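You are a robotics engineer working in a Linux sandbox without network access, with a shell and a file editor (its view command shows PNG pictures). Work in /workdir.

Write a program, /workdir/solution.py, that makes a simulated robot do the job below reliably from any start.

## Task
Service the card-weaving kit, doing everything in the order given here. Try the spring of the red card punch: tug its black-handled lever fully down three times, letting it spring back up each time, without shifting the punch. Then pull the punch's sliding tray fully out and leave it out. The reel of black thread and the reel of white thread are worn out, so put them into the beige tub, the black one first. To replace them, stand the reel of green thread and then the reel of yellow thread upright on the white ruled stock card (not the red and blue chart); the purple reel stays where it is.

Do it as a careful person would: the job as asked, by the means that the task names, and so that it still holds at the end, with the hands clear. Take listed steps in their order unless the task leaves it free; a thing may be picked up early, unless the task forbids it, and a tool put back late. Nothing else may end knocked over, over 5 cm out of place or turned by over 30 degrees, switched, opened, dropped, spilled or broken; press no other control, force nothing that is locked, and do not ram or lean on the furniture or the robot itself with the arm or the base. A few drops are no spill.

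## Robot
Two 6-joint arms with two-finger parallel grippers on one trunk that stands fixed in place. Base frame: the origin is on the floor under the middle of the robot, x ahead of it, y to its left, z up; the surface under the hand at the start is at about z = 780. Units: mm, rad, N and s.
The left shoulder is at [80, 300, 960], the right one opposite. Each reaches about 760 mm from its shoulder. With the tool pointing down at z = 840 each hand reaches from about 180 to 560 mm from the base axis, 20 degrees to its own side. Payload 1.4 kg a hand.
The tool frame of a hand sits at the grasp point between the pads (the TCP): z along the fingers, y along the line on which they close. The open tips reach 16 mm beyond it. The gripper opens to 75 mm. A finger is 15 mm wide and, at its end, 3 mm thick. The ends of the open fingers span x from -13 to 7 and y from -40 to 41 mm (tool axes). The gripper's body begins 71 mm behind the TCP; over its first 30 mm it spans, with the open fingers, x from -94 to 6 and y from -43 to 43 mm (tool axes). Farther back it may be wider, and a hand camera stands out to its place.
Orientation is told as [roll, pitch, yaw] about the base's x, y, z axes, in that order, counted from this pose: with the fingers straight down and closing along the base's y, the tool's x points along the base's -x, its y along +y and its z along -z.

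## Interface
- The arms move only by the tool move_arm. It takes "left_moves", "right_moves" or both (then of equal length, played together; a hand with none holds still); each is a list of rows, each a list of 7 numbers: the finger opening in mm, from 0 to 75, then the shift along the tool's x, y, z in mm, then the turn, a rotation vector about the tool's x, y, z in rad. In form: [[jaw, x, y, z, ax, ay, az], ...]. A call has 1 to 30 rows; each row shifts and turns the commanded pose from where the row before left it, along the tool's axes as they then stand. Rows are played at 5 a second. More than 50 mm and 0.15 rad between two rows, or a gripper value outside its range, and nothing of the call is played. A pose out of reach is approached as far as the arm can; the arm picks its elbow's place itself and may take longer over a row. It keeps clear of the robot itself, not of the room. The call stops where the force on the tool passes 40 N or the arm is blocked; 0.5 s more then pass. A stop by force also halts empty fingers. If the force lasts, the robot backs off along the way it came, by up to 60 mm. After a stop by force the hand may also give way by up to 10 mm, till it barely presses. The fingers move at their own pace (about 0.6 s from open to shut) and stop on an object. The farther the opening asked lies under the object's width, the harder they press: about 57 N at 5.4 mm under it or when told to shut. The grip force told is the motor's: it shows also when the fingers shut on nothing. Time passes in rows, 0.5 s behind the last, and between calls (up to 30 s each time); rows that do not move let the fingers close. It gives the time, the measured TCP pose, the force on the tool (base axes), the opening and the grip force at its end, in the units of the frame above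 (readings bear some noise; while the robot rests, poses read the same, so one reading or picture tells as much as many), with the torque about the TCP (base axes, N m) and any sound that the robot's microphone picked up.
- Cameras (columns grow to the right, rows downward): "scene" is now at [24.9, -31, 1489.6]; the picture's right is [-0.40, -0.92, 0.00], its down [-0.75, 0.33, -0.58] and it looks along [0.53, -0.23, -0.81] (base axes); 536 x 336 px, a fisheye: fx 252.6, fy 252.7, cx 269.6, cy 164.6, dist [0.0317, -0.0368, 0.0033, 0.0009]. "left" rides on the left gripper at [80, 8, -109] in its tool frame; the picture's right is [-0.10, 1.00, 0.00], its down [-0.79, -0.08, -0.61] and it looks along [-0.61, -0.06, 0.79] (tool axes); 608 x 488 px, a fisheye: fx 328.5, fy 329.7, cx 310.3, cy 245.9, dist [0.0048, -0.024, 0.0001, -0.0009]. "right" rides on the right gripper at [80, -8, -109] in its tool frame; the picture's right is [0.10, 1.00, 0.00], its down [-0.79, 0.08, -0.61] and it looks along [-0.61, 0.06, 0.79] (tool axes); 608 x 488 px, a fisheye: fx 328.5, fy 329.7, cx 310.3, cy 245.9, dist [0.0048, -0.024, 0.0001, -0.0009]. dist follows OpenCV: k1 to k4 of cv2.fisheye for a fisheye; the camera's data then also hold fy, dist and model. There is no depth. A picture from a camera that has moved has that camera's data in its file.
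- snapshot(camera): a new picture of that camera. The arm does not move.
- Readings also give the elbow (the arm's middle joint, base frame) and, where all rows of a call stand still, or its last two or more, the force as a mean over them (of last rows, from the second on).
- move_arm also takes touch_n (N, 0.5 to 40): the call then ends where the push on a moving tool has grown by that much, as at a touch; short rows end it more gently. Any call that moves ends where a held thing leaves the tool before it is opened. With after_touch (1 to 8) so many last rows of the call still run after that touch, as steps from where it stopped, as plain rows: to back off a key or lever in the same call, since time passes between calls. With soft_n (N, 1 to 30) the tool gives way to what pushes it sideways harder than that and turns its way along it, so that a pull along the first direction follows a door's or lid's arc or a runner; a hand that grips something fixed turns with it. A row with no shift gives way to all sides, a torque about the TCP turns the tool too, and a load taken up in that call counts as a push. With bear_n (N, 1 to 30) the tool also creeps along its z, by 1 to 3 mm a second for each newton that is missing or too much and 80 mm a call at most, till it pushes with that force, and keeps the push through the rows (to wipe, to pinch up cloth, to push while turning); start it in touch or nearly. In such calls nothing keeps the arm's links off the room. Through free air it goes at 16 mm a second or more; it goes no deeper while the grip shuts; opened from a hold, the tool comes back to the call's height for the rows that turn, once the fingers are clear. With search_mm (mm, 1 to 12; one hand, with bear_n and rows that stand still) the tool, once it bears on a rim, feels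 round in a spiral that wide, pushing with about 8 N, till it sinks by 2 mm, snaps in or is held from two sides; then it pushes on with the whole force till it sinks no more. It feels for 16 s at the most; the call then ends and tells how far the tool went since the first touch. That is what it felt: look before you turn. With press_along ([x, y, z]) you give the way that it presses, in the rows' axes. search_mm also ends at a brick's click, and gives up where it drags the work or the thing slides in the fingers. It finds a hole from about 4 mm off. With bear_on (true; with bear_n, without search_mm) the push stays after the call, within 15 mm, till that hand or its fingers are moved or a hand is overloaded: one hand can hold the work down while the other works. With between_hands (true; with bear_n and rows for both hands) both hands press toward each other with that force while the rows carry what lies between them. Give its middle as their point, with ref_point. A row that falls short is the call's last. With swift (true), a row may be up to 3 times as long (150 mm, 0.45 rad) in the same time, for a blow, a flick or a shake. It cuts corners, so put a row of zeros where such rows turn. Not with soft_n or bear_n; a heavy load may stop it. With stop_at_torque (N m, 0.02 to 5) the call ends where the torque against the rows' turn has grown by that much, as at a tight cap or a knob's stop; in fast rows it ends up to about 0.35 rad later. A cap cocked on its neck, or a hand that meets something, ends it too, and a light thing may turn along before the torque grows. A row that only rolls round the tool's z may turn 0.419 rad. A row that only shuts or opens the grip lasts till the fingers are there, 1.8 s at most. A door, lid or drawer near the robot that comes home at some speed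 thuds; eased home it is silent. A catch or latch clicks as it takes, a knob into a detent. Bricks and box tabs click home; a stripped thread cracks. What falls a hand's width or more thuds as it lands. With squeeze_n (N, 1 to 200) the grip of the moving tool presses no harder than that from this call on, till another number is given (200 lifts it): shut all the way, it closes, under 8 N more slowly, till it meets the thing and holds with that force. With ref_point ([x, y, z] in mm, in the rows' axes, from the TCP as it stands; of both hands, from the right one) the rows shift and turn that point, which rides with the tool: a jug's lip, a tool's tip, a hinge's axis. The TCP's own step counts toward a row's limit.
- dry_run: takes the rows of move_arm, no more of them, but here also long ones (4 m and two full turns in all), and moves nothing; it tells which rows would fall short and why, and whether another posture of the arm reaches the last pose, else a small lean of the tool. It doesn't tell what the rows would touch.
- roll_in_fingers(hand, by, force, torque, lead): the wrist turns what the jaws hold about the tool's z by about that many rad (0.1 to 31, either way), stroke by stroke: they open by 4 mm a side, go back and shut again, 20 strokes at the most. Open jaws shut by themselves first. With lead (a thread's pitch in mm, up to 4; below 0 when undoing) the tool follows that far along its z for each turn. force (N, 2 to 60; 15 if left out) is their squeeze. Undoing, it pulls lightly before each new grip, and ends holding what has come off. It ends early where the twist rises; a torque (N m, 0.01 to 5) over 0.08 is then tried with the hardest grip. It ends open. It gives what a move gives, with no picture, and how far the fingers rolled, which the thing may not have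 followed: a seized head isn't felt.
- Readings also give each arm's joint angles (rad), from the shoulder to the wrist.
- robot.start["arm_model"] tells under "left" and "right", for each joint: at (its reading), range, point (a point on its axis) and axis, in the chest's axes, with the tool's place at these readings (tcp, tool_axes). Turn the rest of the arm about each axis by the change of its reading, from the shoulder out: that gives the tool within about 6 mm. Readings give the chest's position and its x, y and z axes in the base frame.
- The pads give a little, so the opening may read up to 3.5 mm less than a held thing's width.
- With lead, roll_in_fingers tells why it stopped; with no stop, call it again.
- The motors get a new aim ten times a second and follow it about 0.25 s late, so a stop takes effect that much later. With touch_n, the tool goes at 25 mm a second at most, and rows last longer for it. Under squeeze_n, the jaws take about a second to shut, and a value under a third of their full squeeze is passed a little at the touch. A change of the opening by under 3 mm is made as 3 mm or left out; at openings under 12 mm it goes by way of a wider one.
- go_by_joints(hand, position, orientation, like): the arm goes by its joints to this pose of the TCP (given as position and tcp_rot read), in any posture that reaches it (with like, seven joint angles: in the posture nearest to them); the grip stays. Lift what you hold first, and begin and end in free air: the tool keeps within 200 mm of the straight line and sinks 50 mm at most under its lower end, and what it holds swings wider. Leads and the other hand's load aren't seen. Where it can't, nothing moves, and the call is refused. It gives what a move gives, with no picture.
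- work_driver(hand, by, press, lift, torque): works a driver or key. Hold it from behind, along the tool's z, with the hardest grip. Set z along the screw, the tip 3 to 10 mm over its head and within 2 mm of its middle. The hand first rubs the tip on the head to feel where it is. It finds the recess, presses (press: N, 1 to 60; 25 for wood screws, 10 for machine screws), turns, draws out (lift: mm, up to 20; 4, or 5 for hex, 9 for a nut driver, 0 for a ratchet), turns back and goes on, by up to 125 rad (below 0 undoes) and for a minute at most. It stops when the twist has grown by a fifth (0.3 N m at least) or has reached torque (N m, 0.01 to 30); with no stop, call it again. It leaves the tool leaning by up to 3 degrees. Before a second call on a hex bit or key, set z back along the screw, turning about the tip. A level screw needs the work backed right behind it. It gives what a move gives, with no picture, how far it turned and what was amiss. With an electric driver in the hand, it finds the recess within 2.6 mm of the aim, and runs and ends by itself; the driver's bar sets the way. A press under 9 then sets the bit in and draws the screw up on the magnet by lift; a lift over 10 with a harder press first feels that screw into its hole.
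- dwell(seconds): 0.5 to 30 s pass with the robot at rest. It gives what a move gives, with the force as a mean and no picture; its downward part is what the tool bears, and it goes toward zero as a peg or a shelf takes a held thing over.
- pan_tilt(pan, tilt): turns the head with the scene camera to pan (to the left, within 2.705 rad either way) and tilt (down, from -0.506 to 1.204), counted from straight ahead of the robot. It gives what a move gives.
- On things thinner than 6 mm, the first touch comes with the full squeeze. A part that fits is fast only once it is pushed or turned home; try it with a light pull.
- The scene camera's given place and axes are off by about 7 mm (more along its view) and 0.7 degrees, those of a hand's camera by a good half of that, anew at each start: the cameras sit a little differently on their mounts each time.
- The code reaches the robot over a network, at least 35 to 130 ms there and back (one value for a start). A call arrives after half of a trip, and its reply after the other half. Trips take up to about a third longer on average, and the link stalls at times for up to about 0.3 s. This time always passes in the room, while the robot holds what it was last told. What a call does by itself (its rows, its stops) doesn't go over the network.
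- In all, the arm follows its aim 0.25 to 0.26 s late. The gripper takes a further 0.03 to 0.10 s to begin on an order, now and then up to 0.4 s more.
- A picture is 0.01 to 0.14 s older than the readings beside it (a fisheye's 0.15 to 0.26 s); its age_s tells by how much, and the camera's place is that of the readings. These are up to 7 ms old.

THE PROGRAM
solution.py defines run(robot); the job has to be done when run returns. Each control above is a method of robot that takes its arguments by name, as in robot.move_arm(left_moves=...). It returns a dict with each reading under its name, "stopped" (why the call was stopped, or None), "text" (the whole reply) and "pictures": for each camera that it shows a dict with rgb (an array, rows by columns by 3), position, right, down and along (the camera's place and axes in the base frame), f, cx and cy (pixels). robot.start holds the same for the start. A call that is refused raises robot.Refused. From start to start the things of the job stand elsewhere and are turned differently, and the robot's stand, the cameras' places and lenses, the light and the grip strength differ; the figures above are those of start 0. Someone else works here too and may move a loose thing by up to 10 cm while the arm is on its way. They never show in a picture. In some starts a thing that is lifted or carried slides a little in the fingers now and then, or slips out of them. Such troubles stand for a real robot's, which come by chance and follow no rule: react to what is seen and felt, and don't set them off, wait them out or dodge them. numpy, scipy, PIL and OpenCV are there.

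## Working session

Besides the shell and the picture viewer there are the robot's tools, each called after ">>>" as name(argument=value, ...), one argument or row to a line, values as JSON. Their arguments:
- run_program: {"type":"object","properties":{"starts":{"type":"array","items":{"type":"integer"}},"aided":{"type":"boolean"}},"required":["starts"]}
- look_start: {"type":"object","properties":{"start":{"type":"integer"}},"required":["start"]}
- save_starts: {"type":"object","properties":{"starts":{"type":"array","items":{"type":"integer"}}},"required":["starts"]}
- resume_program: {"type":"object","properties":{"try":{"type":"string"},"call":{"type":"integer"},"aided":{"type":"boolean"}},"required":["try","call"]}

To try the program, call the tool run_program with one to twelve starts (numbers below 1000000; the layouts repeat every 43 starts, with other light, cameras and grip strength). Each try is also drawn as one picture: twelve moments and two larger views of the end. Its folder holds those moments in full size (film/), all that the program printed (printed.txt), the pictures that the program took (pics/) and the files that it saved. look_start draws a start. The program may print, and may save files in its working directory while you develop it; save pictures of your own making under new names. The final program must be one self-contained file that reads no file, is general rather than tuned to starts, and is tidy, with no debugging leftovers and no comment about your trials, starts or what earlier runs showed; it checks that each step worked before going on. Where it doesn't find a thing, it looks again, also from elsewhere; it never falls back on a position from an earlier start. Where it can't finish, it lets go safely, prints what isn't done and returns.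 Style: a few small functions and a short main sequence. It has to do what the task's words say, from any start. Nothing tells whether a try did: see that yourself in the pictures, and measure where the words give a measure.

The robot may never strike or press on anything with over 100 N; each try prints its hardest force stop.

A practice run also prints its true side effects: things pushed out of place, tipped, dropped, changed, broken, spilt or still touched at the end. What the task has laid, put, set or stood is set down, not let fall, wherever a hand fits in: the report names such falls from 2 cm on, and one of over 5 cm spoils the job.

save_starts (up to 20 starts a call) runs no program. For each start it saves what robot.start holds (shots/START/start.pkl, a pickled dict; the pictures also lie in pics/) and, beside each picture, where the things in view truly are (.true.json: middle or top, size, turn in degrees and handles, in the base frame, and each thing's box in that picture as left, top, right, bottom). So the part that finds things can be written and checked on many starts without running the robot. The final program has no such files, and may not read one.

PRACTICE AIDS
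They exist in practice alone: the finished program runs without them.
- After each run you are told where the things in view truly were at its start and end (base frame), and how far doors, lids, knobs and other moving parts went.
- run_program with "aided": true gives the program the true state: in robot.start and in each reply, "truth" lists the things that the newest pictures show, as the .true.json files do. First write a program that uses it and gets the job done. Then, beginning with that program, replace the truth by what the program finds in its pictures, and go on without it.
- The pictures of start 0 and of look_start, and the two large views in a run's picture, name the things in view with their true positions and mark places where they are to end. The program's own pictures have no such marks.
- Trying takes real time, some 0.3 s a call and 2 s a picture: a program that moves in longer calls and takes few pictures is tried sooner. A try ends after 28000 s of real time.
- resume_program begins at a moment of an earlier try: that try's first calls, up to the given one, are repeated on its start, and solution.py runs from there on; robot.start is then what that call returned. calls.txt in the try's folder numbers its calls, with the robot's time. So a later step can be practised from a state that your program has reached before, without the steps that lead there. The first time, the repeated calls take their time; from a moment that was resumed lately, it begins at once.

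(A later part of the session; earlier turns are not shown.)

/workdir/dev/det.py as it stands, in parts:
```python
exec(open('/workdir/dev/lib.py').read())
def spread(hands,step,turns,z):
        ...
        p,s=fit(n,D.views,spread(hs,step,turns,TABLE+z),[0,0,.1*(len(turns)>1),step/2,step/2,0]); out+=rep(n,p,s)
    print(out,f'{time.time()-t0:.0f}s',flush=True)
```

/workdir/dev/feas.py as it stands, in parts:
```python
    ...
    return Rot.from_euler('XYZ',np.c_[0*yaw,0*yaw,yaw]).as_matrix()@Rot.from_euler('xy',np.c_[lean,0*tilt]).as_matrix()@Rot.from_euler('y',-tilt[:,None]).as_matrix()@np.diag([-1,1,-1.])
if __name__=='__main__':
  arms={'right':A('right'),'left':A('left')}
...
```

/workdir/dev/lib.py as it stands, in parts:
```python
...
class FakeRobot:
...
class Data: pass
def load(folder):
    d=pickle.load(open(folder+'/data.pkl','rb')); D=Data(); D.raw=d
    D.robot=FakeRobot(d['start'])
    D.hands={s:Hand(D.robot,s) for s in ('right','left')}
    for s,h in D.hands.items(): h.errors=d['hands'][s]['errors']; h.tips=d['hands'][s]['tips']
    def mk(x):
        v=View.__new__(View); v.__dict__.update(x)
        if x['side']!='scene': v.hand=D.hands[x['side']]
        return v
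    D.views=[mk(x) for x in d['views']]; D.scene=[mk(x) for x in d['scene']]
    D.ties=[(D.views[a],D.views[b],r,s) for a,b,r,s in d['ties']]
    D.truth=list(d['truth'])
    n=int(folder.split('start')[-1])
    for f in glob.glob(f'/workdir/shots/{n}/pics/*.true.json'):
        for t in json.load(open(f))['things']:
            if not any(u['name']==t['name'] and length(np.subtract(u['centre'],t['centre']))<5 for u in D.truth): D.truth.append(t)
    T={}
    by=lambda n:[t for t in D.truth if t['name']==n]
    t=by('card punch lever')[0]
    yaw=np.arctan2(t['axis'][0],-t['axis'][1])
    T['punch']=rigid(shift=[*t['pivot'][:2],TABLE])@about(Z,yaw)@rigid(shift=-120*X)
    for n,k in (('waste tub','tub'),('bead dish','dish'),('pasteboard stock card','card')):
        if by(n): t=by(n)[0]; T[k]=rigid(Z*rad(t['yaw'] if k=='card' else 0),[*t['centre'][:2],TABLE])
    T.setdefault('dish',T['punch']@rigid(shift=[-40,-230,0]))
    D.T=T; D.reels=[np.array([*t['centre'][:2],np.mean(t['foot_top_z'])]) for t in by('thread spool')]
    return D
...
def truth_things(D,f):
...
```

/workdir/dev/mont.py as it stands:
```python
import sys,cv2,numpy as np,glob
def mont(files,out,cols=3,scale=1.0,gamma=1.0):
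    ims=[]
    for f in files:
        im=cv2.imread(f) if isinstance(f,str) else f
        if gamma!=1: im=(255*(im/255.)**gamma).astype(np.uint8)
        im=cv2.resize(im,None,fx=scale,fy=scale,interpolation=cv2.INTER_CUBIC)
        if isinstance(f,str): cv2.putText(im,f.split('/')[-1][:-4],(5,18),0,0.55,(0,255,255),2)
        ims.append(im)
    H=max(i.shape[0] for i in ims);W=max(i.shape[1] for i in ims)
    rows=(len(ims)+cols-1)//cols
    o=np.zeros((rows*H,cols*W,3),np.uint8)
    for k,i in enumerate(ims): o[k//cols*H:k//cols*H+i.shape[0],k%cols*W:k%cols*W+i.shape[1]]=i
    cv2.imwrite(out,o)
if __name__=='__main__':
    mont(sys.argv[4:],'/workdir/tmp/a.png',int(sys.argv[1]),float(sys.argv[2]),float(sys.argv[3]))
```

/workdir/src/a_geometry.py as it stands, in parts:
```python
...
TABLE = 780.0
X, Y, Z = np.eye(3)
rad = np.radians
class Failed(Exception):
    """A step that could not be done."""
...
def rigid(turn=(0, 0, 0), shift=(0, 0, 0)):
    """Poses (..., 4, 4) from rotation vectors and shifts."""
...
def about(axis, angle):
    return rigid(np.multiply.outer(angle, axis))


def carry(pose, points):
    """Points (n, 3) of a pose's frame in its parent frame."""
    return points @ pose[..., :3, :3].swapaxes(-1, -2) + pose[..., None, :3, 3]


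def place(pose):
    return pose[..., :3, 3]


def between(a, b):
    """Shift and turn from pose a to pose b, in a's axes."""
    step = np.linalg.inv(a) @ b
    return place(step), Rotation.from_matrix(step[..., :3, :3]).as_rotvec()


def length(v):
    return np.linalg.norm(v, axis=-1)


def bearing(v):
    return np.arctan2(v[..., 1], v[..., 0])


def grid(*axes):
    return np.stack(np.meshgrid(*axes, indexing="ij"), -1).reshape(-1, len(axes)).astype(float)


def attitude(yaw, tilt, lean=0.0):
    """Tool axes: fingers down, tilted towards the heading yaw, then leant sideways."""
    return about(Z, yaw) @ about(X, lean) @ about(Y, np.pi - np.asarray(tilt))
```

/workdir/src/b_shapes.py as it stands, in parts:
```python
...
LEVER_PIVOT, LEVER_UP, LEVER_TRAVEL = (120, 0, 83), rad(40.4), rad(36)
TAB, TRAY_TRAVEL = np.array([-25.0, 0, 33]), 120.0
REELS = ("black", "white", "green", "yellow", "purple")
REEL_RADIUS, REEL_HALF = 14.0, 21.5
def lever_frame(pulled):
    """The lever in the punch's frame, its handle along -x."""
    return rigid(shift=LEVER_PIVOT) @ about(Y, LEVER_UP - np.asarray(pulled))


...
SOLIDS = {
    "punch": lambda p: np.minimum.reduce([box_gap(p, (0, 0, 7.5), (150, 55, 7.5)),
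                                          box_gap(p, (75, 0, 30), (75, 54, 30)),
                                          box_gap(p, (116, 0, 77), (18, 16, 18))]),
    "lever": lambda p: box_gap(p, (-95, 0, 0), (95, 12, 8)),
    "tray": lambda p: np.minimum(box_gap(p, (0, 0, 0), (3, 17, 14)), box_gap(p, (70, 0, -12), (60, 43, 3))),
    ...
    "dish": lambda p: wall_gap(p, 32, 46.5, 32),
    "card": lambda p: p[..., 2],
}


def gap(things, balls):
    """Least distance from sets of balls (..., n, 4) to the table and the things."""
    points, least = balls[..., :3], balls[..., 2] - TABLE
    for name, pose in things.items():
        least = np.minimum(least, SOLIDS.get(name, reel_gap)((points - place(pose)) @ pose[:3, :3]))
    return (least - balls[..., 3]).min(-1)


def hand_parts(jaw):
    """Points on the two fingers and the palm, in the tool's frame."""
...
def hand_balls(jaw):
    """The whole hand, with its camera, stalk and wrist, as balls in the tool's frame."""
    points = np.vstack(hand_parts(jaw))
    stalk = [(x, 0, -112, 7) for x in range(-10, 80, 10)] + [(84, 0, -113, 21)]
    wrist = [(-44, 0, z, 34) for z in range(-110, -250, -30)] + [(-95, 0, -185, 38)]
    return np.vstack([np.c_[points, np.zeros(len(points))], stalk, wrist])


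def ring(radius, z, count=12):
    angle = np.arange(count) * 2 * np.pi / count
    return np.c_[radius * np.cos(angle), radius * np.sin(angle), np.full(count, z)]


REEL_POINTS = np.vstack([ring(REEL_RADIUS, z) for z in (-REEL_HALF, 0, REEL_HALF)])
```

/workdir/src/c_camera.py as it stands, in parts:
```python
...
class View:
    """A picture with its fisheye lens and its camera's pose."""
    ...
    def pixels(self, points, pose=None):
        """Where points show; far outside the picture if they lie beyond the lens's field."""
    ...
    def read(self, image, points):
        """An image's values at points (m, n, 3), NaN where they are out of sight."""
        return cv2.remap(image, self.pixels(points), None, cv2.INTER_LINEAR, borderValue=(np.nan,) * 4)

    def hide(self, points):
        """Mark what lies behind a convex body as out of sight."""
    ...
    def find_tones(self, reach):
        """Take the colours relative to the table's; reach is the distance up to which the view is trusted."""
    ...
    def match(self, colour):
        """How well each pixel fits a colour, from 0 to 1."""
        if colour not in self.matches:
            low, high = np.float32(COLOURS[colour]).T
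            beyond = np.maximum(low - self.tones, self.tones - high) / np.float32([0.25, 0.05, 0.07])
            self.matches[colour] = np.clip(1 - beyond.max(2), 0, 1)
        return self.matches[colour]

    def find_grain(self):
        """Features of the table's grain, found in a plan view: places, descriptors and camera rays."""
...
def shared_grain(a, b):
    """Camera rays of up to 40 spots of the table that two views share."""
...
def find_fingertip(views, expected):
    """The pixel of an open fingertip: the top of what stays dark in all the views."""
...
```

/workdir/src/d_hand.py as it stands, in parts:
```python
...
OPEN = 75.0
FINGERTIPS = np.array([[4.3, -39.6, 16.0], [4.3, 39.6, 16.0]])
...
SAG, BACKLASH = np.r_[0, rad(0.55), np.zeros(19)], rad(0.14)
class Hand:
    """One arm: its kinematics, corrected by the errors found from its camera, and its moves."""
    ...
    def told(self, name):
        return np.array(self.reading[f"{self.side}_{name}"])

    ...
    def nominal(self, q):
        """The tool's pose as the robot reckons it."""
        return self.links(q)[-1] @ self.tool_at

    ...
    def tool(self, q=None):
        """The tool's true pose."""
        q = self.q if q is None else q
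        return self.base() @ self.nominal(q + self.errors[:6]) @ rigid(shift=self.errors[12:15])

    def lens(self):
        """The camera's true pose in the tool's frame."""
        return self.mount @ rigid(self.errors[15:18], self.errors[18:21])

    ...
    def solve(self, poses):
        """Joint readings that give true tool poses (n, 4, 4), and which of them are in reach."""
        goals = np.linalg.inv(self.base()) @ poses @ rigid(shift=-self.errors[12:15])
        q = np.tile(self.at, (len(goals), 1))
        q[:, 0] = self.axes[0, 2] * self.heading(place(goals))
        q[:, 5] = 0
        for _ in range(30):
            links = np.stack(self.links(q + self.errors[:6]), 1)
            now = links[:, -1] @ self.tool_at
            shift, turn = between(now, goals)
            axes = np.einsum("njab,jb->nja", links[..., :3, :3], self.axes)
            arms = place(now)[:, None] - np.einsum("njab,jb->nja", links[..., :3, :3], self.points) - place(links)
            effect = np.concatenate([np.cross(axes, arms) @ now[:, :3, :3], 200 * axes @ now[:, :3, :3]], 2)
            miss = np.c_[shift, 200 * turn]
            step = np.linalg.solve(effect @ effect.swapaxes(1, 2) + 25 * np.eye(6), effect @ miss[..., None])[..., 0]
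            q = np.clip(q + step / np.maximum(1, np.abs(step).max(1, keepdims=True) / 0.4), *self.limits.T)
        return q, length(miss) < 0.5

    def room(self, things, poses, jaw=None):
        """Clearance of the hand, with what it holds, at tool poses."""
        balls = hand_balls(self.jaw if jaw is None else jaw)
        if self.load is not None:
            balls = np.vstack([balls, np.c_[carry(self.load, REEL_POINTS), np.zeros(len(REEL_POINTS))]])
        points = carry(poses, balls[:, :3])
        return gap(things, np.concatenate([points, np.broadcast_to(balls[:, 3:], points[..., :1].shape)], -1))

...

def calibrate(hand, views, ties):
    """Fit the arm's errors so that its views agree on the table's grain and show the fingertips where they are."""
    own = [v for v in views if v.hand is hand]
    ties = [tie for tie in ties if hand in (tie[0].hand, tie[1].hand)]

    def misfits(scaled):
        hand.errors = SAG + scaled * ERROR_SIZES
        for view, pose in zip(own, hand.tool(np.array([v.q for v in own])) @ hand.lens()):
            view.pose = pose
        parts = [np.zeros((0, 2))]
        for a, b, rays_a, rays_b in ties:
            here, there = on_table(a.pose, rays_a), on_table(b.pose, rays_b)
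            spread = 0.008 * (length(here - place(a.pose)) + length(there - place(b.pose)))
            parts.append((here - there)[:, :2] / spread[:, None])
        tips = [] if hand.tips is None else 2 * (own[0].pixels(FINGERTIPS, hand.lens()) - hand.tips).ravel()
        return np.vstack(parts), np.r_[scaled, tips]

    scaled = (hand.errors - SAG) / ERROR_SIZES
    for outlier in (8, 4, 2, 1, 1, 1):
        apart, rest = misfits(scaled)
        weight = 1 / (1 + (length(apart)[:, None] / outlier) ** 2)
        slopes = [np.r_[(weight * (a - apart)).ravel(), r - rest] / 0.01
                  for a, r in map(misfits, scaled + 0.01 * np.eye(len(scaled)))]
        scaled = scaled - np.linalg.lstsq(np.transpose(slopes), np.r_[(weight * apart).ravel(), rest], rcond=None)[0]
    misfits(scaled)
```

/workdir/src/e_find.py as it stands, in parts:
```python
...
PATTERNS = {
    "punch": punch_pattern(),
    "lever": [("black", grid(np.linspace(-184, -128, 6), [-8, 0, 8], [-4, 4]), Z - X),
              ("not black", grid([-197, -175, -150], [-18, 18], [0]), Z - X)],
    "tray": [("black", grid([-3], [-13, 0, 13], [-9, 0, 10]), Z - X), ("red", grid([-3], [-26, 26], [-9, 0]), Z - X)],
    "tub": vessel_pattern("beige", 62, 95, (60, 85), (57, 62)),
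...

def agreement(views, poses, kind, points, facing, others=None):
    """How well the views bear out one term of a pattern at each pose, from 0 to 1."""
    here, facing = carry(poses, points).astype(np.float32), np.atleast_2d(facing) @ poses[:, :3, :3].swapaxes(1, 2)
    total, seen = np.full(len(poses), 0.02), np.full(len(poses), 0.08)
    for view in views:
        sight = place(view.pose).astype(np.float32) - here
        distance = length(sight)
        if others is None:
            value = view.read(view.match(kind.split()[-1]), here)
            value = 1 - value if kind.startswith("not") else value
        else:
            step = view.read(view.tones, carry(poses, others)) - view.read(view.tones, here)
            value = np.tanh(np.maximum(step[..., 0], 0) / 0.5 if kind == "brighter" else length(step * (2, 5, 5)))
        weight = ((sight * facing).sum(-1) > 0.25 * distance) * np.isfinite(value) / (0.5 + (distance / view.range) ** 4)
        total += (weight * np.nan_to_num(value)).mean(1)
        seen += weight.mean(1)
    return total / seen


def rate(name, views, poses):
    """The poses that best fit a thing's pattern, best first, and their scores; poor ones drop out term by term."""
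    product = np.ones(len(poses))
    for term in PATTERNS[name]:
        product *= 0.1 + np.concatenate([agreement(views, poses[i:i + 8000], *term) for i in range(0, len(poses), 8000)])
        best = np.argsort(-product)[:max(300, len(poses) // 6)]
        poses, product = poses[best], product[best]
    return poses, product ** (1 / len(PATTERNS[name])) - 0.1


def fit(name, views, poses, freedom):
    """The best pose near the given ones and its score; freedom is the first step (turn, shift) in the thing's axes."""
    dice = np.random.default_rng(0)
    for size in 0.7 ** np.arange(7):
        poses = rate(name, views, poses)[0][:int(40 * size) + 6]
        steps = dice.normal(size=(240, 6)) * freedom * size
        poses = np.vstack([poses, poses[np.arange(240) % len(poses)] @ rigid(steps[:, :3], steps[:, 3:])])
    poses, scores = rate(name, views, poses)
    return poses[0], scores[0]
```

```bash
cd /workdir; python3 - <<'EOF'
s=open('src/b_shapes.py').read()
s=s.replace('''    "card": lambda p: p[..., 2],
}


def gap(things, balls):
    """Least distance from sets of balls (..., n, 4) to the table and the things."""
    points, least = balls[..., :3], balls[..., 2] - TABLE
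    for name, pose in things.items():
        least = np.minimum(least, SOLIDS.get(name, reel_gap)((points - place(pose)) @ pose[:3, :3]))
    return (least - balls[..., 3]).min(-1)
''','''    **dict.fromkeys(REELS, reel_gap),
}


def gap(things, poses, balls, table=True):
    """Least distance to the things from a body of balls (x, y, z, radius) at each of its poses (n, 4, 4)."""
    points = carry(poses, balls[:, :3]).astype(np.float32)
    least = points[..., 2] - (TABLE if table else 0)
    for name in things.keys() & SOLIDS.keys():
        local = (points - np.float32(place(things[name]))) @ np.float32(things[name][:3, :3])
        near = length(local) < balls[:, 3] + (100 if name in REELS else 240)
        least[near] = np.minimum(least[near], SOLIDS[name](local[near]))
    return (least - balls[:, 3]).min(-1)


def without(things, name):
    return {key: pose for key, pose in things.items() if key != name}
''')
s=s.replace('''REEL_POINTS = np.vstack([ring(REEL_RADIUS, z) for z in (-REEL_HALF, 0, REEL_HALF)])''','''REEL_BALLS = np.c_[np.vstack([ring(REEL_RADIUS, z) for z in (-REEL_HALF, 0, REEL_HALF)]), np.zeros(36)]''')
open('src/b_shapes.py','w').write(s)

s=open('src/a_geometry.py').read()
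s=s.replace('''    return np.linalg.norm(v, axis=-1)
''','''    return np.sqrt(np.einsum("...i,...i", v, v))
''')
s=s.replace('''def grid(''','''def wrap(angle):
    return (angle + np.pi) % (2 * np.pi) - np.pi


def grid(''')
open('src/a_geometry.py','w').write(s)

s=open('src/d_hand.py').read()
i=s.index('    def room('); j=s.index('def calibrate')
s=s[:i]+'''    def room(self, things, poses):
        """Clearance of the hand, with what it holds, at tool poses."""
        room = gap(things, poses, hand_balls(self.jaw))
        return room if self.load is None else np.minimum(room, gap(things, poses @ self.load, REEL_BALLS))

    def play(self, path, **options):
        """Command a row for each set of joint angles."""
        poses = self.nominal(np.vstack([self.aim, path]))
        rows = np.c_[(np.full(len(path), self.jaw), *between(poses[:-1], poses[1:]))].tolist()
        for first in range(0, len(rows), 30):
            before = self.q
            self.reading = self.robot.move_arm(**{f"{self.side}_moves": rows[first:first + 30]}, **options)
            self.slack[0] = np.clip(self.slack[0] + before[0] - self.q[0], -BACKLASH, BACKLASH)
            if self.reading["stopped"]:
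                self.aim = self.q - self.slack
                raise Failed(f"the {self.side} arm stopped: {self.reading['stopped']}")
        self.aim = np.array(path[-1])

    def glide(self, way, pace=40.0):
        """Ease through joint waypoints at up to pace mm a row."""
        way = np.vstack([self.aim, way])
        fine = np.vstack([np.linspace(a, b, 10, endpoint=False) for a, b in zip(way, way[1:])] + [way[-1]])
        poses = self.nominal(fine)
        shift, turn = between(poses[:-1], poses[1:])
        done = np.r_[0, np.cumsum(np.maximum(length(shift), 320 * length(turn)) + 1e-6)]
        count = int(done[-1] / pace) + 3
        stops = np.cumsum(np.minimum(np.minimum(np.arange(count), np.arange(count)[::-1]) + 1, 3))
        self.play(np.transpose([np.interp(stops / stops[-1] * done[-1], done, j) for j in fine.T]))

    def steer(self, pose, within=np.inf):
        """Make a short move to a tool pose, then take up what friction leaves till the hand is within so many mm."""
        q = self.solve(pose[None])[0][0]
        for _ in range(7):
            self.glide([self.aim + q - self.q], pace=12)
            shift, turn = between(self.tool(), self.tool(q))
            if length(shift) < within and length(turn) < within / 60:
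                break

    def follow(self, path, within=np.inf):
        for step, pose in enumerate(path, 1 - len(path)):
            self.steer(pose, within * (1 if step == 0 else 2.5))

    def grip(self, jaw, force=30):
        """Set the fingers; returns their opening."""
        self.jaw = float(jaw)
        self.play([self.aim] * 5, squeeze_n=force)
        return self.width()

    def width(self):
        return float(self.told("gripper_width"))

    def view(self):
        """A picture from the hand at rest."""
        self.reading = self.robot.dwell(seconds=0.5)
        view = View(self.robot.snapshot(camera=self.side)["pictures"][self.side])
        view.hand, view.q, view.pose = self, self.q, self.tool() @ self.lens()
        for part in hand_parts(self.width()):
            view.hide(carry(self.tool(), part))
        view.free[int(view.pixels(carry(self.tool(), np.array([[6.0, 0, -72]])))[0, 1]):] = 0
        return view


'''+s[j:]
s=s.replace('''        q[:, 0] = self.axes[0, 2] * self.heading(place(goals))
        q[:, 5] = 0
        for _ in range(30):''','''        q[:, 0] = self.axes[0, 2] * self.heading(place(goals))
        q[:, 5] = 0
        for _ in range(16):''')
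open('src/d_hand.py','w').write(s)

s=open('src/e_find.py').read()
i=s.index('def agreement')
s=s[:i]+'''def agreement(views, poses, kind, points, facing, others=None):
    """How well the views bear out one term of a pattern at each pose, from 0 to 1."""
    total, seen = np.full(len(poses), 0.02), np.full(len(poses), 0.08)
    facing, size = np.broadcast_to(facing, points.shape), length(points).max()
    for view in views:
        offset = place(view.pose) - place(poses)
        near = np.flatnonzero((length(offset) < 2 * view.range) & (size - offset @ view.pose[:3, 2] > 0.6 * length(offset)))
        for part in np.array_split(near, len(near) // 8000 + 1) if len(near) else ():
            eye, here = np.einsum("na,nab->nb", offset[part], poses[part, :3, :3]), carry(poses[part], points)
            if others is None:
                value = view.read(view.match(kind.split()[-1]), here)
                value = 1 - value if kind.startswith("not") else value
            else:
                step = view.read(view.tones, carry(poses[part], others)) - view.read(view.tones, here)
                value = np.tanh(2 * np.maximum(step[..., 0], 0) if kind == "brighter" else length(step * (2, 5, 5)))
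            distance = length(eye[:, None] - points)
            weight = (eye @ facing.T - (points * facing).sum(1) > 0.25 * distance) & np.isfinite(value)
            weight = weight / (0.5 + np.square(np.square(distance / view.range)))
            total[part] += (weight * np.nan_to_num(value)).mean(1)
            seen[part] += weight.mean(1)
    return total / seen


def rate(name, views, poses):
    """The poses that best fit a thing's pattern, best first, and their scores; poor ones drop out term by term."""
    terms = np.zeros((len(poses), 0))
    for term in PATTERNS[name]:
        terms = np.c_[terms, agreement(views, poses, *term)]
        scores = np.exp(np.log(terms + 0.1).mean(1)) - 0.1
        best = np.argsort(-scores)[:max(300, len(poses) // 6)]
        poses, terms, scores = poses[best], terms[best], scores[best]
    return poses, np.minimum(scores, terms.min(1) + 0.3)


def fit(name, views, poses, turn, shift):
    """The best pose near the given ones, and its score; turn and shift are the first steps about the base's axes."""
    dice = np.random.default_rng(0)
    for size in 0.7 ** np.arange(7):
        poses = rate(name, views, poses)[0][:int(40 * size) + 6]
        seeds, steps = poses[np.arange(200) % len(poses)], size * dice.normal(size=(2, 200, 3))
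        poses = np.vstack([poses, rigid(steps[0] * turn, place(seeds) + steps[1] * shift) @ rigid(shift=-place(seeds)) @ seeds])
    poses, scores = rate(name, views, poses)
    return poses[0], scores[0]
'''
open('src/e_find.py','w').write(s)
EOF
cat > src/f_bench.py <<'EOF'


# ---------------------------------------------------------------- the bench: what is where, and how to get there

FOUND = 0.55
LEVEL = X + Y
# For the search of each thing: the grid's step and the turns that look different.
SEARCHES = {"punch": (16, np.arange(40) * np.pi / 20), "tub": (10, [0]), "dish": (6, [0]),
            "card": (12, np.arange(12) * np.pi / 12), **dict.fromkeys(REELS, (4, [0]))}
# Views that calibrate a hand: heading in the sweep, tilt, yaw, lean (degrees), reach and height over the table.
SURVEY = [(-32, 8, 10, 0, 330, 200), (-24, 32, 30, -12, 520, 190), (-12, 12, -35, 14, 390, 170),
          (0, 0, 50, 0, 280, 170), (2, 34, -10, 0, 540, 180), (14, 14, 30, -16, 400, 200),
          (24, 30, -35, 12, 490, 200), (32, 6, -15, 0, 330, 190)]
YAWS = rad(np.arange(0, 360, 10))


def upright(reel):
    return abs(reel[2, 2]) > 0.97


class Bench:
    """Both hands, their views so far, and the poses of the things."""

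    def __init__(self, robot):
        self.robot, self.things, self.views, self.ties = robot, {}, [], []
        self.hands = [Hand(robot, side) for side in ("right", "left")]
        self.working, self.pulled = None, 0.0

    def within(self, name, points):
        """Whether points lie over the inside of the tub or the dish."""
        if name not in self.things:
            return np.zeros(np.shape(points)[:-1], bool)
        return length((points - place(self.things[name]))[..., :2]) < {"tub": 55, "dish": 42}[name]

    def floor(self, points):
        return TABLE + 4 * (self.within("tub", points) | self.within("dish", points))

    def note(self, name, pose):
        self.things[name] = pose
        if name == "punch":
            self.things.update(lever=pose @ lever_frame(0), tray=pose @ rigid(shift=TAB - self.pulled * X))

    def search(self, name, views, middle=None, lying=False):
        """Look for a thing in views, around a point or anywhere in reach."""
        step, turns = SEARCHES[name]
        if middle is None:
            spots = grid(np.arange(-200, 950, step), np.arange(-1100, 1100, step), [TABLE])
            reach = np.min([length((spots - hand.points[0])[:, :2]) for hand in self.hands], 0)
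            spots = spots[(reach > 200) & (reach < 780)]
        else:
            spots = grid(*(np.arange(m - 130, m + 130, step) for m in middle[:2]), [TABLE])
        if name in REELS:
            spots[:, 2] = self.floor(spots) + (REEL_RADIUS if lying else REEL_HALF)
        turns = about(Z, np.arange(12) * np.pi / 12) @ about(Y, np.pi / 2) if lying else about(Z, np.array(turns))
        poses = (rigid(shift=spots)[:, None] @ turns).reshape(-1, 4, 4)
        return fit(name, views, poses, 0.08 * Z * (len(turns) > 1), step / 2 * LEVEL)

    def update(self, name, views, wide=True):
        """Find a known thing again, at its place or else around it. Returns whether it was found."""
        old = self.things[name]
        turns = name in ("punch", "card") or name in REELS and not upright(old)
        pose, score = fit(name, views, old[None], 0.03 * Z * turns, 4 * LEVEL)
        if score < FOUND + 0.1 and wide and name in SEARCHES:
            pose, score = max((pose, score), self.search(name, views, place(old)), key=lambda found: found[1])
        if score >= FOUND:
            self.note(name, pose)
        return score >= FOUND

    def sight(self, name, eyes, point):
        """Clearance of the lines of sight from camera places to a point of a thing."""
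        line = rigid(shift=point + np.linspace(0.1, 0.9, 15)[:, None, None] * (eyes - point)).reshape(-1, 4, 4)
        return gap(without(self.things, name), line, np.zeros((1, 4)), table=False).reshape(15, -1).min(0)

    def look(self, hand):
        """Take a view and tie it to the earlier ones by the table's grain."""
        view = hand.view()
        view.find_grain()
        for other in sorted(self.views, key=lambda v: length(place(v.pose) - place(view.pose)))[:6]:
            shared = shared_grain(view, other)
            if shared:
                self.ties.append((view, other, *shared))
        self.views.append(view)
        if hand.tips is not None:
            calibrate(hand, self.views, self.ties)
        view.find_tones(300)
        return view

    def refresh(self, hand, wanted):
        """Look, and bring the things in plain view up to date. Returns whether the wanted one is among them."""
        view = self.look(hand)
        for name in SEARCHES.keys() & self.things.keys() - {"punch", wanted}:
            point = place(self.things[name]) + 20 * Z
            if (np.isfinite(view.read(view.tones, point[None, None])).all() and length(point - place(view.pose)) < 400
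                    and self.sight(name, place(view.pose)[None], point)[0] > 8):
                self.update(name, [view])
        return self.update(wanted, [view])

    def choose(self, hands, paths, costs, jaw, room=12.0, things=None, loads=None):
        """The hand, index and cost of the cheapest path of tool poses (n, steps, 4, 4), given reach and clearance.

        loads: the pose in the tool's frame of the reel carried along each path.
        """
        things, balls, best = self.things if things is None else things, hand_balls(jaw), (None, None, np.inf)
        for hand in hands:
            swing = np.abs(wrap(bearing(paths[:, -1, :3, 1]) - np.pi / 2 - hand.heading(place(paths[:, -1]))))
            own = costs + 2 * swing + length(place(paths[:, -1]) - hand.points[0]) / 200
            order = np.argsort(own)[:np.count_nonzero(swing < 2.3)] if swing.max() < 2.3 else \
                np.flatnonzero(swing < 2.3)[np.argsort(own[swing < 2.3])]
            for batch in np.array_split(order, len(order) // 300 + 1):
                worst = np.zeros(len(batch))
                for step in reversed(range(paths.shape[1])):
                    keep = own[batch] + worst < best[2]
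                    batch, worst = batch[keep], worst[keep]
                    if not len(batch):
                        break
                    clear = gap(things, paths[batch, step], balls)
                    cost = np.where(clear > 0, (np.maximum(room - clear, 0) * 8 / room) ** 2, np.inf)
                    if loads is not None and step < paths.shape[1] - 1:
                        clear = gap(loads[1], paths[batch, step] @ loads[0][batch], REEL_BALLS, table=False)
                        cost += np.where(clear > 0, np.maximum(10 - clear, 0) ** 2 / 3, np.inf)
                    keep = own[batch] + cost < best[2]
                    if keep.any():
                        q, reached = hand.solve(paths[batch[keep], step])
                        spare = np.minimum(q - hand.limits[:, 0], hand.limits[:, 1] - q).min(1)
                        cost[keep] += np.where(reached, 30 * np.maximum(0.2 - spare, 0), np.inf)
                    worst = np.maximum(worst, cost)
                if len(batch) and (own[batch] + worst).min() < best[2]:
                    best = hand, batch[(own[batch] + worst).argmin()], (own[batch] + worst).min()
        if best[0] is None:
            raise Failed("no clear way within reach")
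        return best

    def travel(self, hand, pose, pace=40.0):
        """Go to a tool pose by the joints, in an arch as high as the things on the way ask."""
        if self.working not in (None, hand):
            self.park(self.working)
        self.working = hand
        along = np.linspace(0, 1, 25)[:, None]
        line = hand.aim + along * (hand.solve(pose[None])[0][0] - hand.aim)
        arches = grid([0], -np.arange(0, 0.7, 0.06), [0, 0.25], [0], [0], [0])
        ways = np.clip(line + arches[:, None] * np.sin(np.pi * along) ** 0.5, *hand.limits.T)
        poses, points = hand.tool(ways.reshape(-1, 6)), place(hand.tool(line))
        lack = np.zeros(len(ways))
        for things, wanted in ((self.things, 28), ({}, 100 if hand.load is None else 25)):
            room = hand.room(things, poses).reshape(len(ways), -1)
            wanted = np.minimum(wanted, np.minimum(room[0, 0] + 0.3 * length(points - points[0]),
                                                   room[0, -1] + 0.3 * length(points - points[-1])))
            lack += np.maximum(wanted - 2 - room, 0).max(1) * (1 if things else 0.1)
        hand.glide(ways[lack.argmin(), 1:], pace)

    def around(self, hand, heading, reach, height):
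        """A pose in the arm's own polar terms."""
        return rigid(heading * Z, [*hand.points[0, :2], TABLE + height]) @ rigid(shift=reach * X)

    def park(self, hand):
        self.working = None
        self.travel(hand, self.around(hand, rad(25) * np.sign(hand.points[0, 1]), 250, 210) @ attitude(0, rad(5)))
        self.working = None

    def survey(self, hand):
        """Sweep the table with a hand's camera, and calibrate the hand on those views."""
        middle, views = np.clip(hand.heading(place(self.things["punch"])) / 2, -0.4, 0.4), []
        for heading, tilt, yaw, lean, reach, height in SURVEY:
            pose = self.around(hand, middle + rad(heading), reach, height) @ attitude(rad(yaw), rad(tilt), rad(lean))
            while hand.room(self.things, pose[None])[0] < 55:
                pose = rigid(shift=10 * Z - 10 * about(Z, middle + rad(heading))[:3, 0]) @ pose
            self.travel(hand, pose)
            views.append(self.look(hand))
        hand.tips = np.array([find_fingertip(views, uv) for uv in views[0].pixels(FINGERTIPS, hand.lens())])
        calibrate(hand, self.views, self.ties)

    def view_point(self, hands, name, point, side):
        """Bring a hand's camera to where it sees a point, from the side asked if it can. Returns the hand."""
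        yaw, tilt, distance = grid(YAWS, rad(np.arange(0, 56, 5)), [155, 210]).T
        poses = rigid(shift=point) @ attitude(yaw, tilt) @ rigid(shift=np.outer(distance, (0.1, 0, -1)))
        hidden = np.maximum(15 - self.sight(name, place(poses @ hands[0].lens()), point), 0)
        nearest = min(hands, key=lambda hand: length(point - hand.points[0]))
        costs = 8 * np.abs(tilt - 0.2) + 8 * np.abs(wrap(yaw - nearest.heading(point) - side)) + distance / 50 + 2 * hidden
        hand, index, _ = self.choose(hands, poses[:, None], costs, OPEN, room=50)
        self.travel(hand, poses[index])
        return hand

    def inspect(self, name, hands=None):
        """Look at a thing afresh; if it is not about its old place, from other sides and then all over."""
        hands, first = hands or self.hands, len(self.views)
        for side in (0, 0.8, -0.8):
            hand = self.view_point(hands, name, place(self.things[name]) + 15 * Z, side)
            if self.refresh(hand, name) or side and self.locate(name, self.views[first:], place(self.things[name])):
                return
        self.hunt(name, hands, first)

    def locate(self, name, views, middle=None):
        """Search for a thing in several views; a reel may lie or lean. Returns whether it was found."""
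        found = [self.search(name, views, middle)]
        if name in REELS and found[0][1] < FOUND + 0.1:
            pose, _ = self.search(name, views, middle, lying=True)
            found.append(fit(name, views, pose[None], 0.2, 3))
        pose, score = max(found, key=lambda each: each[1])
        if score >= FOUND:
            self.note(name, pose)
        return score >= FOUND

    def hunt(self, name, hands, first):
        """Sweep all that the hands reach for a thing."""
        for hand in hands:
            for heading in rad(np.array([45, 20, -5, -30, -55, -80])) * -np.sign(hand.points[0, 1]):
                for reach in (420, 600):
                    self.view_point([hand], name, place(self.around(hand, heading, reach, 40)), 0)
                    self.look(hand)
                if self.locate(name, self.views[max(first, len(self.views) - 4):]):
                    return
        raise Failed(f"the {name} {'reel ' * (name in REELS)}is nowhere to be seen")

    def explore(self):
        """Find the punch from the head, then calibrate both hands and find everything with them."""
        for hand in self.hands:
            hand.glide(hand.solve((rigid(shift=[-30, 0, 70]) @ hand.tool())[None])[0])
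            self.park(hand)
        views = []
        for pans in ((0, -0.7), (0.7, -1.4, 1.4)):
            for pan in pans:
                self.robot.pan_tilt(pan=pan, tilt=0.9)
                self.robot.dwell(seconds=0.5)
                views.append(View(self.robot.snapshot(camera="scene")["pictures"]["scene"]))
                views[-1].find_tones(900)
            if self.locate("punch", views):
                break
        else:
            raise Failed("the punch is nowhere to be seen")
        for hand in self.hands:
            self.survey(hand)
        self.hands = [hand for hand in self.hands if sum(tie[0].hand is hand for tie in self.ties) >= 6]
        self.note("punch", self.search("punch", self.views, place(self.things["punch"]))[0])
        for name in list(SEARCHES)[1:]:
            if not self.locate(name, self.views) and name != "purple":
                self.hunt(name, self.hands, len(self.views))

    def approach(self, name, plan):
        """Hover at the start of a planned path till a look shows nothing moved. Returns the hand and the path."""
        for _ in range(5):
            hand, path, jaw = plan()
            before = dict(self.things)
            self.travel(hand, path[0], 40 if hand.load is None else 25)
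            if hand.load is None:
                hand.grip(jaw)
            hand.steer(path[0], 4)
            if not self.refresh(hand, name):
                self.inspect(name if name in SEARCHES else "punch", None if hand.load is None else [hand])
            elif all(length(place(self.things[key]) - place(pose)) < 12 for key, pose in before.items()):
                return hand, self.things[name] @ np.linalg.inv(before[name]) @ path
        raise Failed(f"could not get over the {name}")
EOF
cat > src/g_job.py <<'EOF'


# ---------------------------------------------------------------- the punch

def way_in(goals, rise, slant, pitch=0.0, steps=4):
    """Paths (n, steps, 4, 4) that come down by rise to goal poses, from slant back and tilted further by pitch."""
    share = np.linspace(1, 0, steps)[:, None]
    back = np.cross(Z, goals[:, :3, 1])
    shift = share[..., None] * rise * (Z + np.reshape(slant, (-1, 1)) * back)
    return (rigid(shift=shift) @ goals @ about(Y, -share * pitch)).swapaxes(0, 1)


def plan_lever(bench):
    """The way to the handle and down its arc, a little past the stop."""
    rest, radius = bench.things["lever"], 168
    pulled = np.r_[0:LEVER_TRAVEL + 0.01:LEVER_TRAVEL / 6, LEVER_TRAVEL + rad(2)]
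    tilt, follow = grid(rad(np.arange(30, 76, 3)), [0, 0.3, 0.6]).T
    handle = rigid(shift=place(rest @ about(Y, -pulled) @ rigid(shift=-radius * X)))
    arcs = handle @ attitude(bearing(rest[:3, 0]), tilt[:, None] + follow[:, None] * pulled) @ rigid(shift=3 * X)
    paths = np.concatenate([arcs[:, :1] @ rigid(shift=np.outer([-65, -40, -20], Z)), arcs,
                            arcs[:, -1:] @ rigid(shift=-60 * Z[None])], 1)
    hand, index, _ = bench.choose(bench.hands, paths, 5 * np.abs(tilt - 0.75) - 3 * follow, 50, room=25,
                                  things=without(bench.things, "lever"))
    return hand, paths[index], 50


def plan_tray(bench):
    """The way to the tab, out along the runner a little past the stop, and up."""
    tab, left = bench.things["tray"], TRAY_TRAVEL - bench.pulled
    first, last, hurry, height = grid(rad(np.arange(25, 60, 3)), rad(np.arange(10, 50, 5)), [1, 1.5], [0, 4]).T
    share = np.linspace(0, 1, 7)
    tilts = first[:, None] + (last - first)[:, None] * np.minimum(hurry[:, None] * share, 1)
    pulls = (tab @ rigid(shift=np.outer(height, Z))[:, None] @ rigid(shift=np.outer(-left * share, X))
             @ attitude(0, tilts) @ rigid(shift=(2, 0, -5)))
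    paths = np.concatenate([way_in(pulls[:, 0], 42, 0.6)[:, :-1], pulls, way_in(pulls[:, -1], 45, 0)[:, :1]], 1)
    costs = 6 * np.abs(first - last) + 2 * np.abs(first - 0.7) + hurry + height / 4
    hand, index, _ = bench.choose(bench.hands, paths, costs, 52, room=15, things=without(bench.things, "tray"))
    return hand, paths[index], 52


# ---------------------------------------------------------------- the reels

REEL_JAW = 42


def attitudes():
    yaw, tilt, lean = grid(YAWS, rad(np.arange(-45, 56, 5)), rad([-24, -16, -8, 0, 8, 16, 24])).T
    return attitude(yaw, tilt, lean), 4 * np.abs(tilt - 0.25) + 6 * np.abs(lean)


def card_spots(bench):
    """Places for a reel well inside the card, with a cost that leaves room for a second reel."""
    spots = grid([-38, -30, -15, 0, 15, 30, 38], [-12, 0, 12], [REEL_HALF + 0.5])
    return carry(bench.things["card"], spots), np.abs(np.abs(spots[:, 0]) - 30) / 5 + np.abs(spots[:, 1]) / 4


def plan_pick(bench, name, goal):
    """The way to a reel; for the card, in a hold that lets that hand stand it there."""
    reel, (turns, costs) = bench.things[name], attitudes()
    askew = np.abs(np.arcsin(turns[:, :3, 1] @ reel[:3, 2]))
    turns, costs = turns[askew < 0.43], (costs + 40 * askew)[askew < 0.43]
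    which, along, slant = grid(np.arange(len(turns)), [8, 13, 18] if upright(reel) else [-8, 0, 8], [0, 0.3, 0.6]).T
    which, axis = which.astype(int), reel[:3, 2] * np.copysign(1, reel[2, 2])
    goals = rigid(shift=place(reel) + np.outer(along, axis)) @ turns[which] @ rigid(shift=(2, 0, -3))
    costs = costs[which] + np.abs(along) / 4 + 2 * slant
    paths, loads, options = way_in(goals, 52, slant), np.linalg.inv(goals) @ reel, []
    for hand in bench.hands:
        extra = 0
        if goal == "card":
            extra = 100 * standing_error(bench, hand, turns[:, :3, :3].swapaxes(1, 2) @ axis)[which] ** 2 * 4
        try:
            options.append(bench.choose([hand], paths, costs + extra, REEL_JAW,
                                        loads=(loads, without(bench.things, name))))
        except Failed:
            continue
    if not options:
        raise Failed(f"no way to grip the {name} reel")
    hand, index, _ = min(options, key=lambda option: option[2])
    return hand, paths[index], REEL_JAW


def standing_error(bench, hand, axes):
    """The least lean at which a hand can set a reel on the card, for each of its axes in the tool's frame."""
    yaw, tilt = grid(YAWS, rad(np.arange(-45, 51, 5))).T
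    poses = rigid(shift=place(bench.things["card"]) + 50 * Z) @ attitude(yaw, tilt)
    ups = poses[hand.solve(poses)[1], 2, :3]
    return np.arccos(np.abs(axes @ ups.T).max(1, initial=0).clip(0, 1))


def plan_put(bench, hand, goal):
    """The way to set the held reel on the tub's floor or upright on the card."""
    turns, costs = attitudes()
    if goal == "card":
        axis = hand.load[:3, 2]
        exact = np.arctan(-axis[0] / -axis[2])
        yaw, tilt = grid(YAWS, [exact + rad(off) for off in (0, -5, 5, -10, 10, -15, 15, -20, 20)]).T
        turns, costs = attitude(yaw, tilt), 400 * (tilt - exact) ** 2
        (spots, spot_costs), rise, ways = card_spots(bench), 52, [(0, 0), (0.3, 0), (0.6, 0)]
    else:
        keep = (turns[:, 2, 0] < 0.1) & (np.abs(turns[:, 2, 1]) < 0.01)
        turns, costs = turns[keep], costs[keep]
        offsets = np.vstack([[0, 0, 0], ring(15, 0, 8), ring(26, 0, 12)])
        spots, spot_costs = place(bench.things["tub"]) + offsets, np.abs(length(offsets) - 26) / 3
        rise, ways = 120, [(0, 0), (0.15, 0), (0.15, 0.2), (0.3, 0.1)]
    which, spot, way = grid(np.arange(len(turns)), np.arange(len(spots)), np.arange(len(ways))).astype(int).T
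    slant, pitch = np.array(ways, float)[way].T
    reels = turns[which] @ hand.load
    low = carry(reels, REEL_BALLS[:, :3])[..., 2].min(1)
    shift = spots[spot] - place(reels)
    shift[:, 2] = bench.floor(spots[spot]) + (2 if goal == "tub" else 0) - low
    paths = way_in(rigid(shift=shift) @ turns[which], rise, slant, pitch, 4 if goal == "card" else 7)
    loads = np.broadcast_to(hand.load, (len(paths), 4, 4))
    crowd = np.maximum(12 - gap(bench.things, paths[:, -1] @ hand.load, REEL_BALLS, table=False), 0)
    _, index, _ = bench.choose([hand], paths, costs[which] + spot_costs[spot] + 2 * slant + 5 * pitch + crowd ** 2 / 3,
                               REEL_JAW, loads=(loads, bench.things))
    return hand, paths[index], REEL_JAW
EOF
cat > dev/plan.py <<'EOF'
exec(open('/workdir/dev/lib.py').read())
def layout(n):
    D=Data(); D.truth=[]
    src=[json.load(open(f))['things'] for f in glob.glob(f'/workdir/shots/{n}/pics/*.true.json')]
    for f in glob.glob(f'/workdir/runs/00[78]_start{n}/data.pkl'): src.append(pickle.load(open(f,'rb'))['truth'])
    for ts in src:
        for t in ts:
            if not any(u['name']==t['name'] and length(np.subtract(u['centre'],t['centre']))<5 for u in D.truth): D.truth.append(t)
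    by=lambda n:[t for t in D.truth if t['name']==n]; T={}
    t=by('card punch lever')[0]; yaw=np.arctan2(t['axis'][0],-t['axis'][1])
    T['punch']=rigid(shift=[*t['pivot'][:2],TABLE])@about(Z,yaw)@rigid(shift=-120*X)
    for nm,k in (('waste tub','tub'),('pasteboard stock card','card')):
        if by(nm): t=by(nm)[0]; T[k]=rigid(Z*rad(t['yaw'] if k=='card' else 0),[*t['centre'][:2],TABLE])
    T['dish']=T['punch']@rigid(shift=[-40,-230,0]); D.T=T; D.reels=[np.array([*t['centre'][:2],np.mean(t['foot_top_z'])]) for t in by('thread spool')]
    b=Bench(FakeRobot(pickle.load(open(f'/workdir/shots/{n}/start.pkl','rb'))))
    b.things=truth_things(D,'none')
    return b
def att(p,h):
    yaw=bearing(p[:3,1])-np.pi/2; q=np.linalg.inv(about(Z,yaw))@p
    return f"{h.side[0]} y{np.degrees(wrap(yaw-h.heading(place(p)))):.0f} t{np.degrees(np.arctan2(-p[2,0],-p[2,2])):.0f} l{np.degrees(np.arcsin(p[2,1])):.0f}"
if __name__=='__main__':
  for n in map(int,sys.argv[1:]):
    b=layout(n); out=f'{n}: '; t0=time.time()
    try:
        h,p,j=plan_lever(b); out+=f"lever {att(p[3],h)}>{att(p[-2],h)[-7:-3]} c{gap(without(b.things,'lever'),p,hand_balls(j)).min():.0f} | "
        h,p,j=plan_tray(b); out+=f"tray {att(p[3],h)}>{att(p[-2],h)[-7:-3]} c{gap(without(b.things,'tray'),p,hand_balls(j)).min():.0f} | "
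        b.pulled=120; b.note('punch',b.things['punch'])
        for name,goal in (('black','tub'),('white','tub'),('green','card'),('yellow','card')):
            if name not in b.things or goal not in b.things: out+=f'{name} ? | '; continue
            h,p,j=plan_pick(b,name,goal); out+=f"{name} {att(p[-1],h)} c{gap(without(b.things,name),p,hand_balls(j)).min():.0f} "
            h.load=np.linalg.inv(p[-1])@b.things.pop(name)
            h,p,j=plan_put(b,h,goal); r=p[-1]@h.load; out+=f"> {att(p[-1],h)} c{gap(b.things,p,hand_balls(j)).min():.0f}/{gap(b.things,p@h.load,REEL_BALLS,False).min():.0f} a{np.degrees(np.arccos(min(1,abs(r[2,2])))):.0f} | "
            b.things[name]=r; h.load=None
    except Failed as e: out+=f'FAILED {e}'
    print(out,f'{time.time()-t0:.0f}s',flush=True)
EOF
time python3 dev/plan.py 0 24
```

```text
0: lever l y23 t48 l0> t71 c24 | tray l y24 t46 l0> t45 c9 | black r y55 t30 l0 c5 > r y6 t30 l0 c7/19 a0 | white r y48 t25 l0 c7 > r y6 t15 l0 c1/5 a10 | green r y2 t15 l0 c15 > r y-3 t15 l0 c15/53 a0 | yellow r y-4 t15 l0 c15 > r y-5 t15 l0 c15/32 a0 |  23s
24: lever l y20 t69 l0> t69 c9 | tray l y21 t52 l0> t35 c5 | black r y47 t55 l-16 c2 > r y0 t50 l0 c1/8 a17 | white r y40 t50 l0 c6 > r y-1 t50 l0 c0/1 a0 | green r y-1 t30 l0 c14 > r y-1 t30 l0 c14/115 a0 | yellow r y-3 t15 l0 c15 > r y4 t15 l0 c14/32 a0 |  29s
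real	0m52.639s
user	0m53.848s
sys	0m0.504s
```

```bash
cd /workdir; cat > /tmp/t.py <<'EOF'
__name__='x'; exec(open('/workdir/dev/plan.py').read())
b=layout(24); h=b.hands[0]; print(h.limits)
reel=b.things['black']
P=grid(rad(np.arange(-120,150,10)),rad(np.arange(0,66,5)),rad([-32,-24,-16,-8,0,8,16,24,32]))
for along in (15,19):
  G=rigid(shift=place(reel)+along*Z)@attitude(*P.T)@rigid(shift=(2,0,-3))
  t0=time.time(); q,ok=h.solve(G); t1=time.time(); c=gap(without(b.things,'black'),G,hand_balls(40)); print(len(G),t1-t0,time.time()-t1)
  for lean in (0,8,16,24,32):
    m=ok&(abs(abs(np.degrees(P[:,2]))-lean)<1); i=np.flatnonzero(m)[np.argsort(-c[m])[:3]]
    for k in i: print(along,np.degrees(P[k]),c[k].round(1),q[k],{n:gap({n:p},G[k:k+1],hand_balls(40),False).round().item() for n,p in b.things.items() if n in('white','dish','tub','punch')},[h.solve(way_in(G[k:k+1],52,s)[0])[1].sum() for s in (0,.3,.6)])
EOF
python3 /tmp/t.py | sed 's/np.int64//g'
```

```text
[[-2.52  2.96]
 [-1.48  2.  ]
 [ 0.45  2.99]
 [-1.48  1.48]
 [ 0.09  3.05]
 [-2.    2.  ]]
3402 0.21178293228149414 0.5235064029693604
15 [60. 55.  0.] -2.4 [ 0.08  1.31  0.55  0.59  0.83 -0.69] {'punch': 139.0, 'tub': 84.0, 'dish': 5.0, 'white': -2.0} [(2), (4), (4)]
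15 [50. 50.  0.] -3.0 [ 0.12  1.22  0.7   0.49  1.02 -0.54] {'punch': 137.0, 'tub': 106.0, 'dish': 4.0, 'white': -3.0} [(4), (4), (4)]
15 [60. 60.  0.] -3.9 [ 0.07  1.23  0.77  0.36  0.77 -0.64] {'punch': 138.0, 'tub': 86.0, 'dish': 5.0, 'white': -4.0} [(4), (4), (4)]
15 [60. 45. -8.] 0.7 [ 0.14  1.32  0.46  0.72  1.05 -0.79] {'punch': 139.0, 'tub': 84.0, 'dish': 4.0, 'white': 1.0} [(1), (3), (4)]
15 [60. 50. -8.] -0.2 [ 0.12  1.21  0.72  0.5   0.98 -0.77] {'punch': 139.0, 'tub': 84.0, 'dish': 4.0, 'white': -0.0} [(4), (4), (4)]
15 [70. 60. -8.] -1.2 [ 0.06  1.3   0.63  0.52  0.7  -0.91] {'punch': 141.0, 'tub': 65.0, 'dish': 6.0, 'white': -1.0} [(4), (4), (4)]
15 [ 70.  45. -16.] 4.0 [ 0.13  1.24  0.65  0.61  1.01 -1.01] {'punch': 142.0, 'tub': 67.0, 'dish': 5.0, 'white': 4.0} [(3), (4), (4)]
15 [ 70.  50. -16.] 2.7 [ 0.11  1.19  0.77  0.49  0.92 -1.  ] {'punch': 142.0, 'tub': 65.0, 'dish': 5.0, 'white': 3.0} [(4), (4), (4)]
15 [ 60.  40. -16.] 2.3 [ 0.18  1.2   0.7   0.57  1.21 -0.84] {'punch': 139.0, 'tub': 90.0, 'dish': 5.0, 'white': 2.0} [(4), (4), (4)]
15 [ 80.  40. -24.] 6.8 [ 0.15  1.2   0.73  0.59  1.03 -1.23] {'punch': 145.0, 'tub': 55.0, 'dish': 7.0, 'white': 9.0} [(4), (4), (4)]
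15 [ 80.  35. -24.] 6.7 [ 0.17  1.22  0.65  0.66  1.13 -1.22] {'punch': 144.0, 'tub': 60.0, 'dish': 7.0, 'white': 9.0} [(3), (4), (4)]
15 [ 80.  45. -24.] 6.5 [ 0.12  1.18  0.78  0.53  0.94 -1.23] {'punch': 145.0, 'tub': 52.0, 'dish': 7.0, 'white': 8.0} [(4), (4), (4)]
15 [100.  35. -32.] 8.2 [ 0.12  1.25  0.62  0.73  0.93 -1.62] {'punch': 147.0, 'tub': 43.0, 'dish': 8.0, 'white': 8.0} [(3), (3), (2)]
15 [100.  30. -32.] 7.5 [ 0.15  1.21  0.7   0.68  1.03 -1.6 ] {'punch': 147.0, 'tub': 46.0, 'dish': 8.0, 'white': 9.0} [(4), (3), (3)]
15 [-90.   0.  32.] 7.5 [0.19 1.15 0.8  0.63 1.67 1.73] {'punch': 123.0, 'tub': 113.0, 'dish': 8.0, 'white': 10.0} [(4), (4), (4)]
3402 0.20117497444152832 0.46009063720703125
19 [60. 55.  0.] -0.4 [ 0.08  1.31  0.54  0.6   0.83 -0.69] {'punch': 139.0, 'tub': 84.0, 'dish': 7.0, 'white': -0.0} [(2), (4), (4)]
19 [50. 50.  0.] -1.6 [ 0.12  1.22  0.69  0.51  1.02 -0.54] {'punch': 137.0, 'tub': 105.0, 'dish': 6.0, 'white': -2.0} [(4), (4), (4)]
19 [60. 60.  0.] -1.9 [ 0.07  1.23  0.77  0.37  0.77 -0.64] {'punch': 139.0, 'tub': 86.0, 'dish': 6.0, 'white': -2.0} [(4), (4), (4)]
19 [70. 60. -8.] 1.9 [ 0.06  1.29  0.62  0.53  0.7  -0.91] {'punch': 141.0, 'tub': 64.0, 'dish': 7.0, 'white': 2.0} [(3), (4), (4)]
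19 [60. 50. -8.] 1.4 [ 0.12  1.21  0.71  0.51  0.98 -0.77] {'punch': 139.0, 'tub': 83.0, 'dish': 6.0, 'white': 1.0} [(4), (4), (4)]
19 [60. 60. -8.] 0.7 [ 0.08  1.13  0.99  0.18  0.83 -0.7 ] {'punch': 139.0, 'tub': 84.0, 'dish': 6.0, 'white': 1.0} [(4), (4), (4)]
19 [ 70.  45. -16.] 6.7 [ 0.13  1.23  0.64  0.63  1.01 -1.01] {'punch': 143.0, 'tub': 66.0, 'dish': 7.0, 'white': 7.0} [(3), (4), (4)]
19 [ 70.  50. -16.] 5.9 [ 0.11  1.19  0.77  0.5   0.92 -1.  ] {'punch': 142.0, 'tub': 64.0, 'dish': 7.0, 'white': 6.0} [(4), (4), (4)]
19 [ 70.  55. -16.] 5.1 [ 0.09  1.17  0.86  0.38  0.83 -0.98] {'punch': 142.0, 'tub': 63.0, 'dish': 7.0, 'white': 5.0} [(4), (4), (4)]
19 [ 80.  35. -24.] 8.5 [ 0.17  1.22  0.64  0.68  1.13 -1.22] {'punch': 145.0, 'tub': 59.0, 'dish': 9.0, 'white': 12.0} [(3), (4), (4)]
19 [ 80.  40. -24.] 8.5 [ 0.15  1.19  0.72  0.6   1.03 -1.23] {'punch': 146.0, 'tub': 55.0, 'dish': 8.0, 'white': 11.0} [(4), (4), (4)]
19 [ 80.  30. -24.] 8.3 [ 0.2   1.27  0.51  0.77  1.23 -1.21] {'punch': 144.0, 'tub': 65.0, 'dish': 8.0, 'white': 13.0} [(1), (2), (3)]
19 [-90.   0.  32.] 9.7 [0.19 1.15 0.8  0.64 1.67 1.73] {'punch': 126.0, 'tub': 114.0, 'dish': 10.0, 'white': 10.0} [(4), (4), (4)]
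19 [100.  30. -32.] 9.5 [ 0.15  1.2   0.69  0.69  1.03 -1.6 ] {'punch': 147.0, 'tub': 46.0, 'dish': 10.0, 'white': 9.0} [(4), (3), (3)]
19 [ 90.  40. -32.] 9.4 [ 0.13  1.13  0.88  0.48  0.94 -1.44] {'punch': 149.0, 'tub': 45.0, 'dish': 9.0, 'white': 12.0} [(4), (4), (4)]
```

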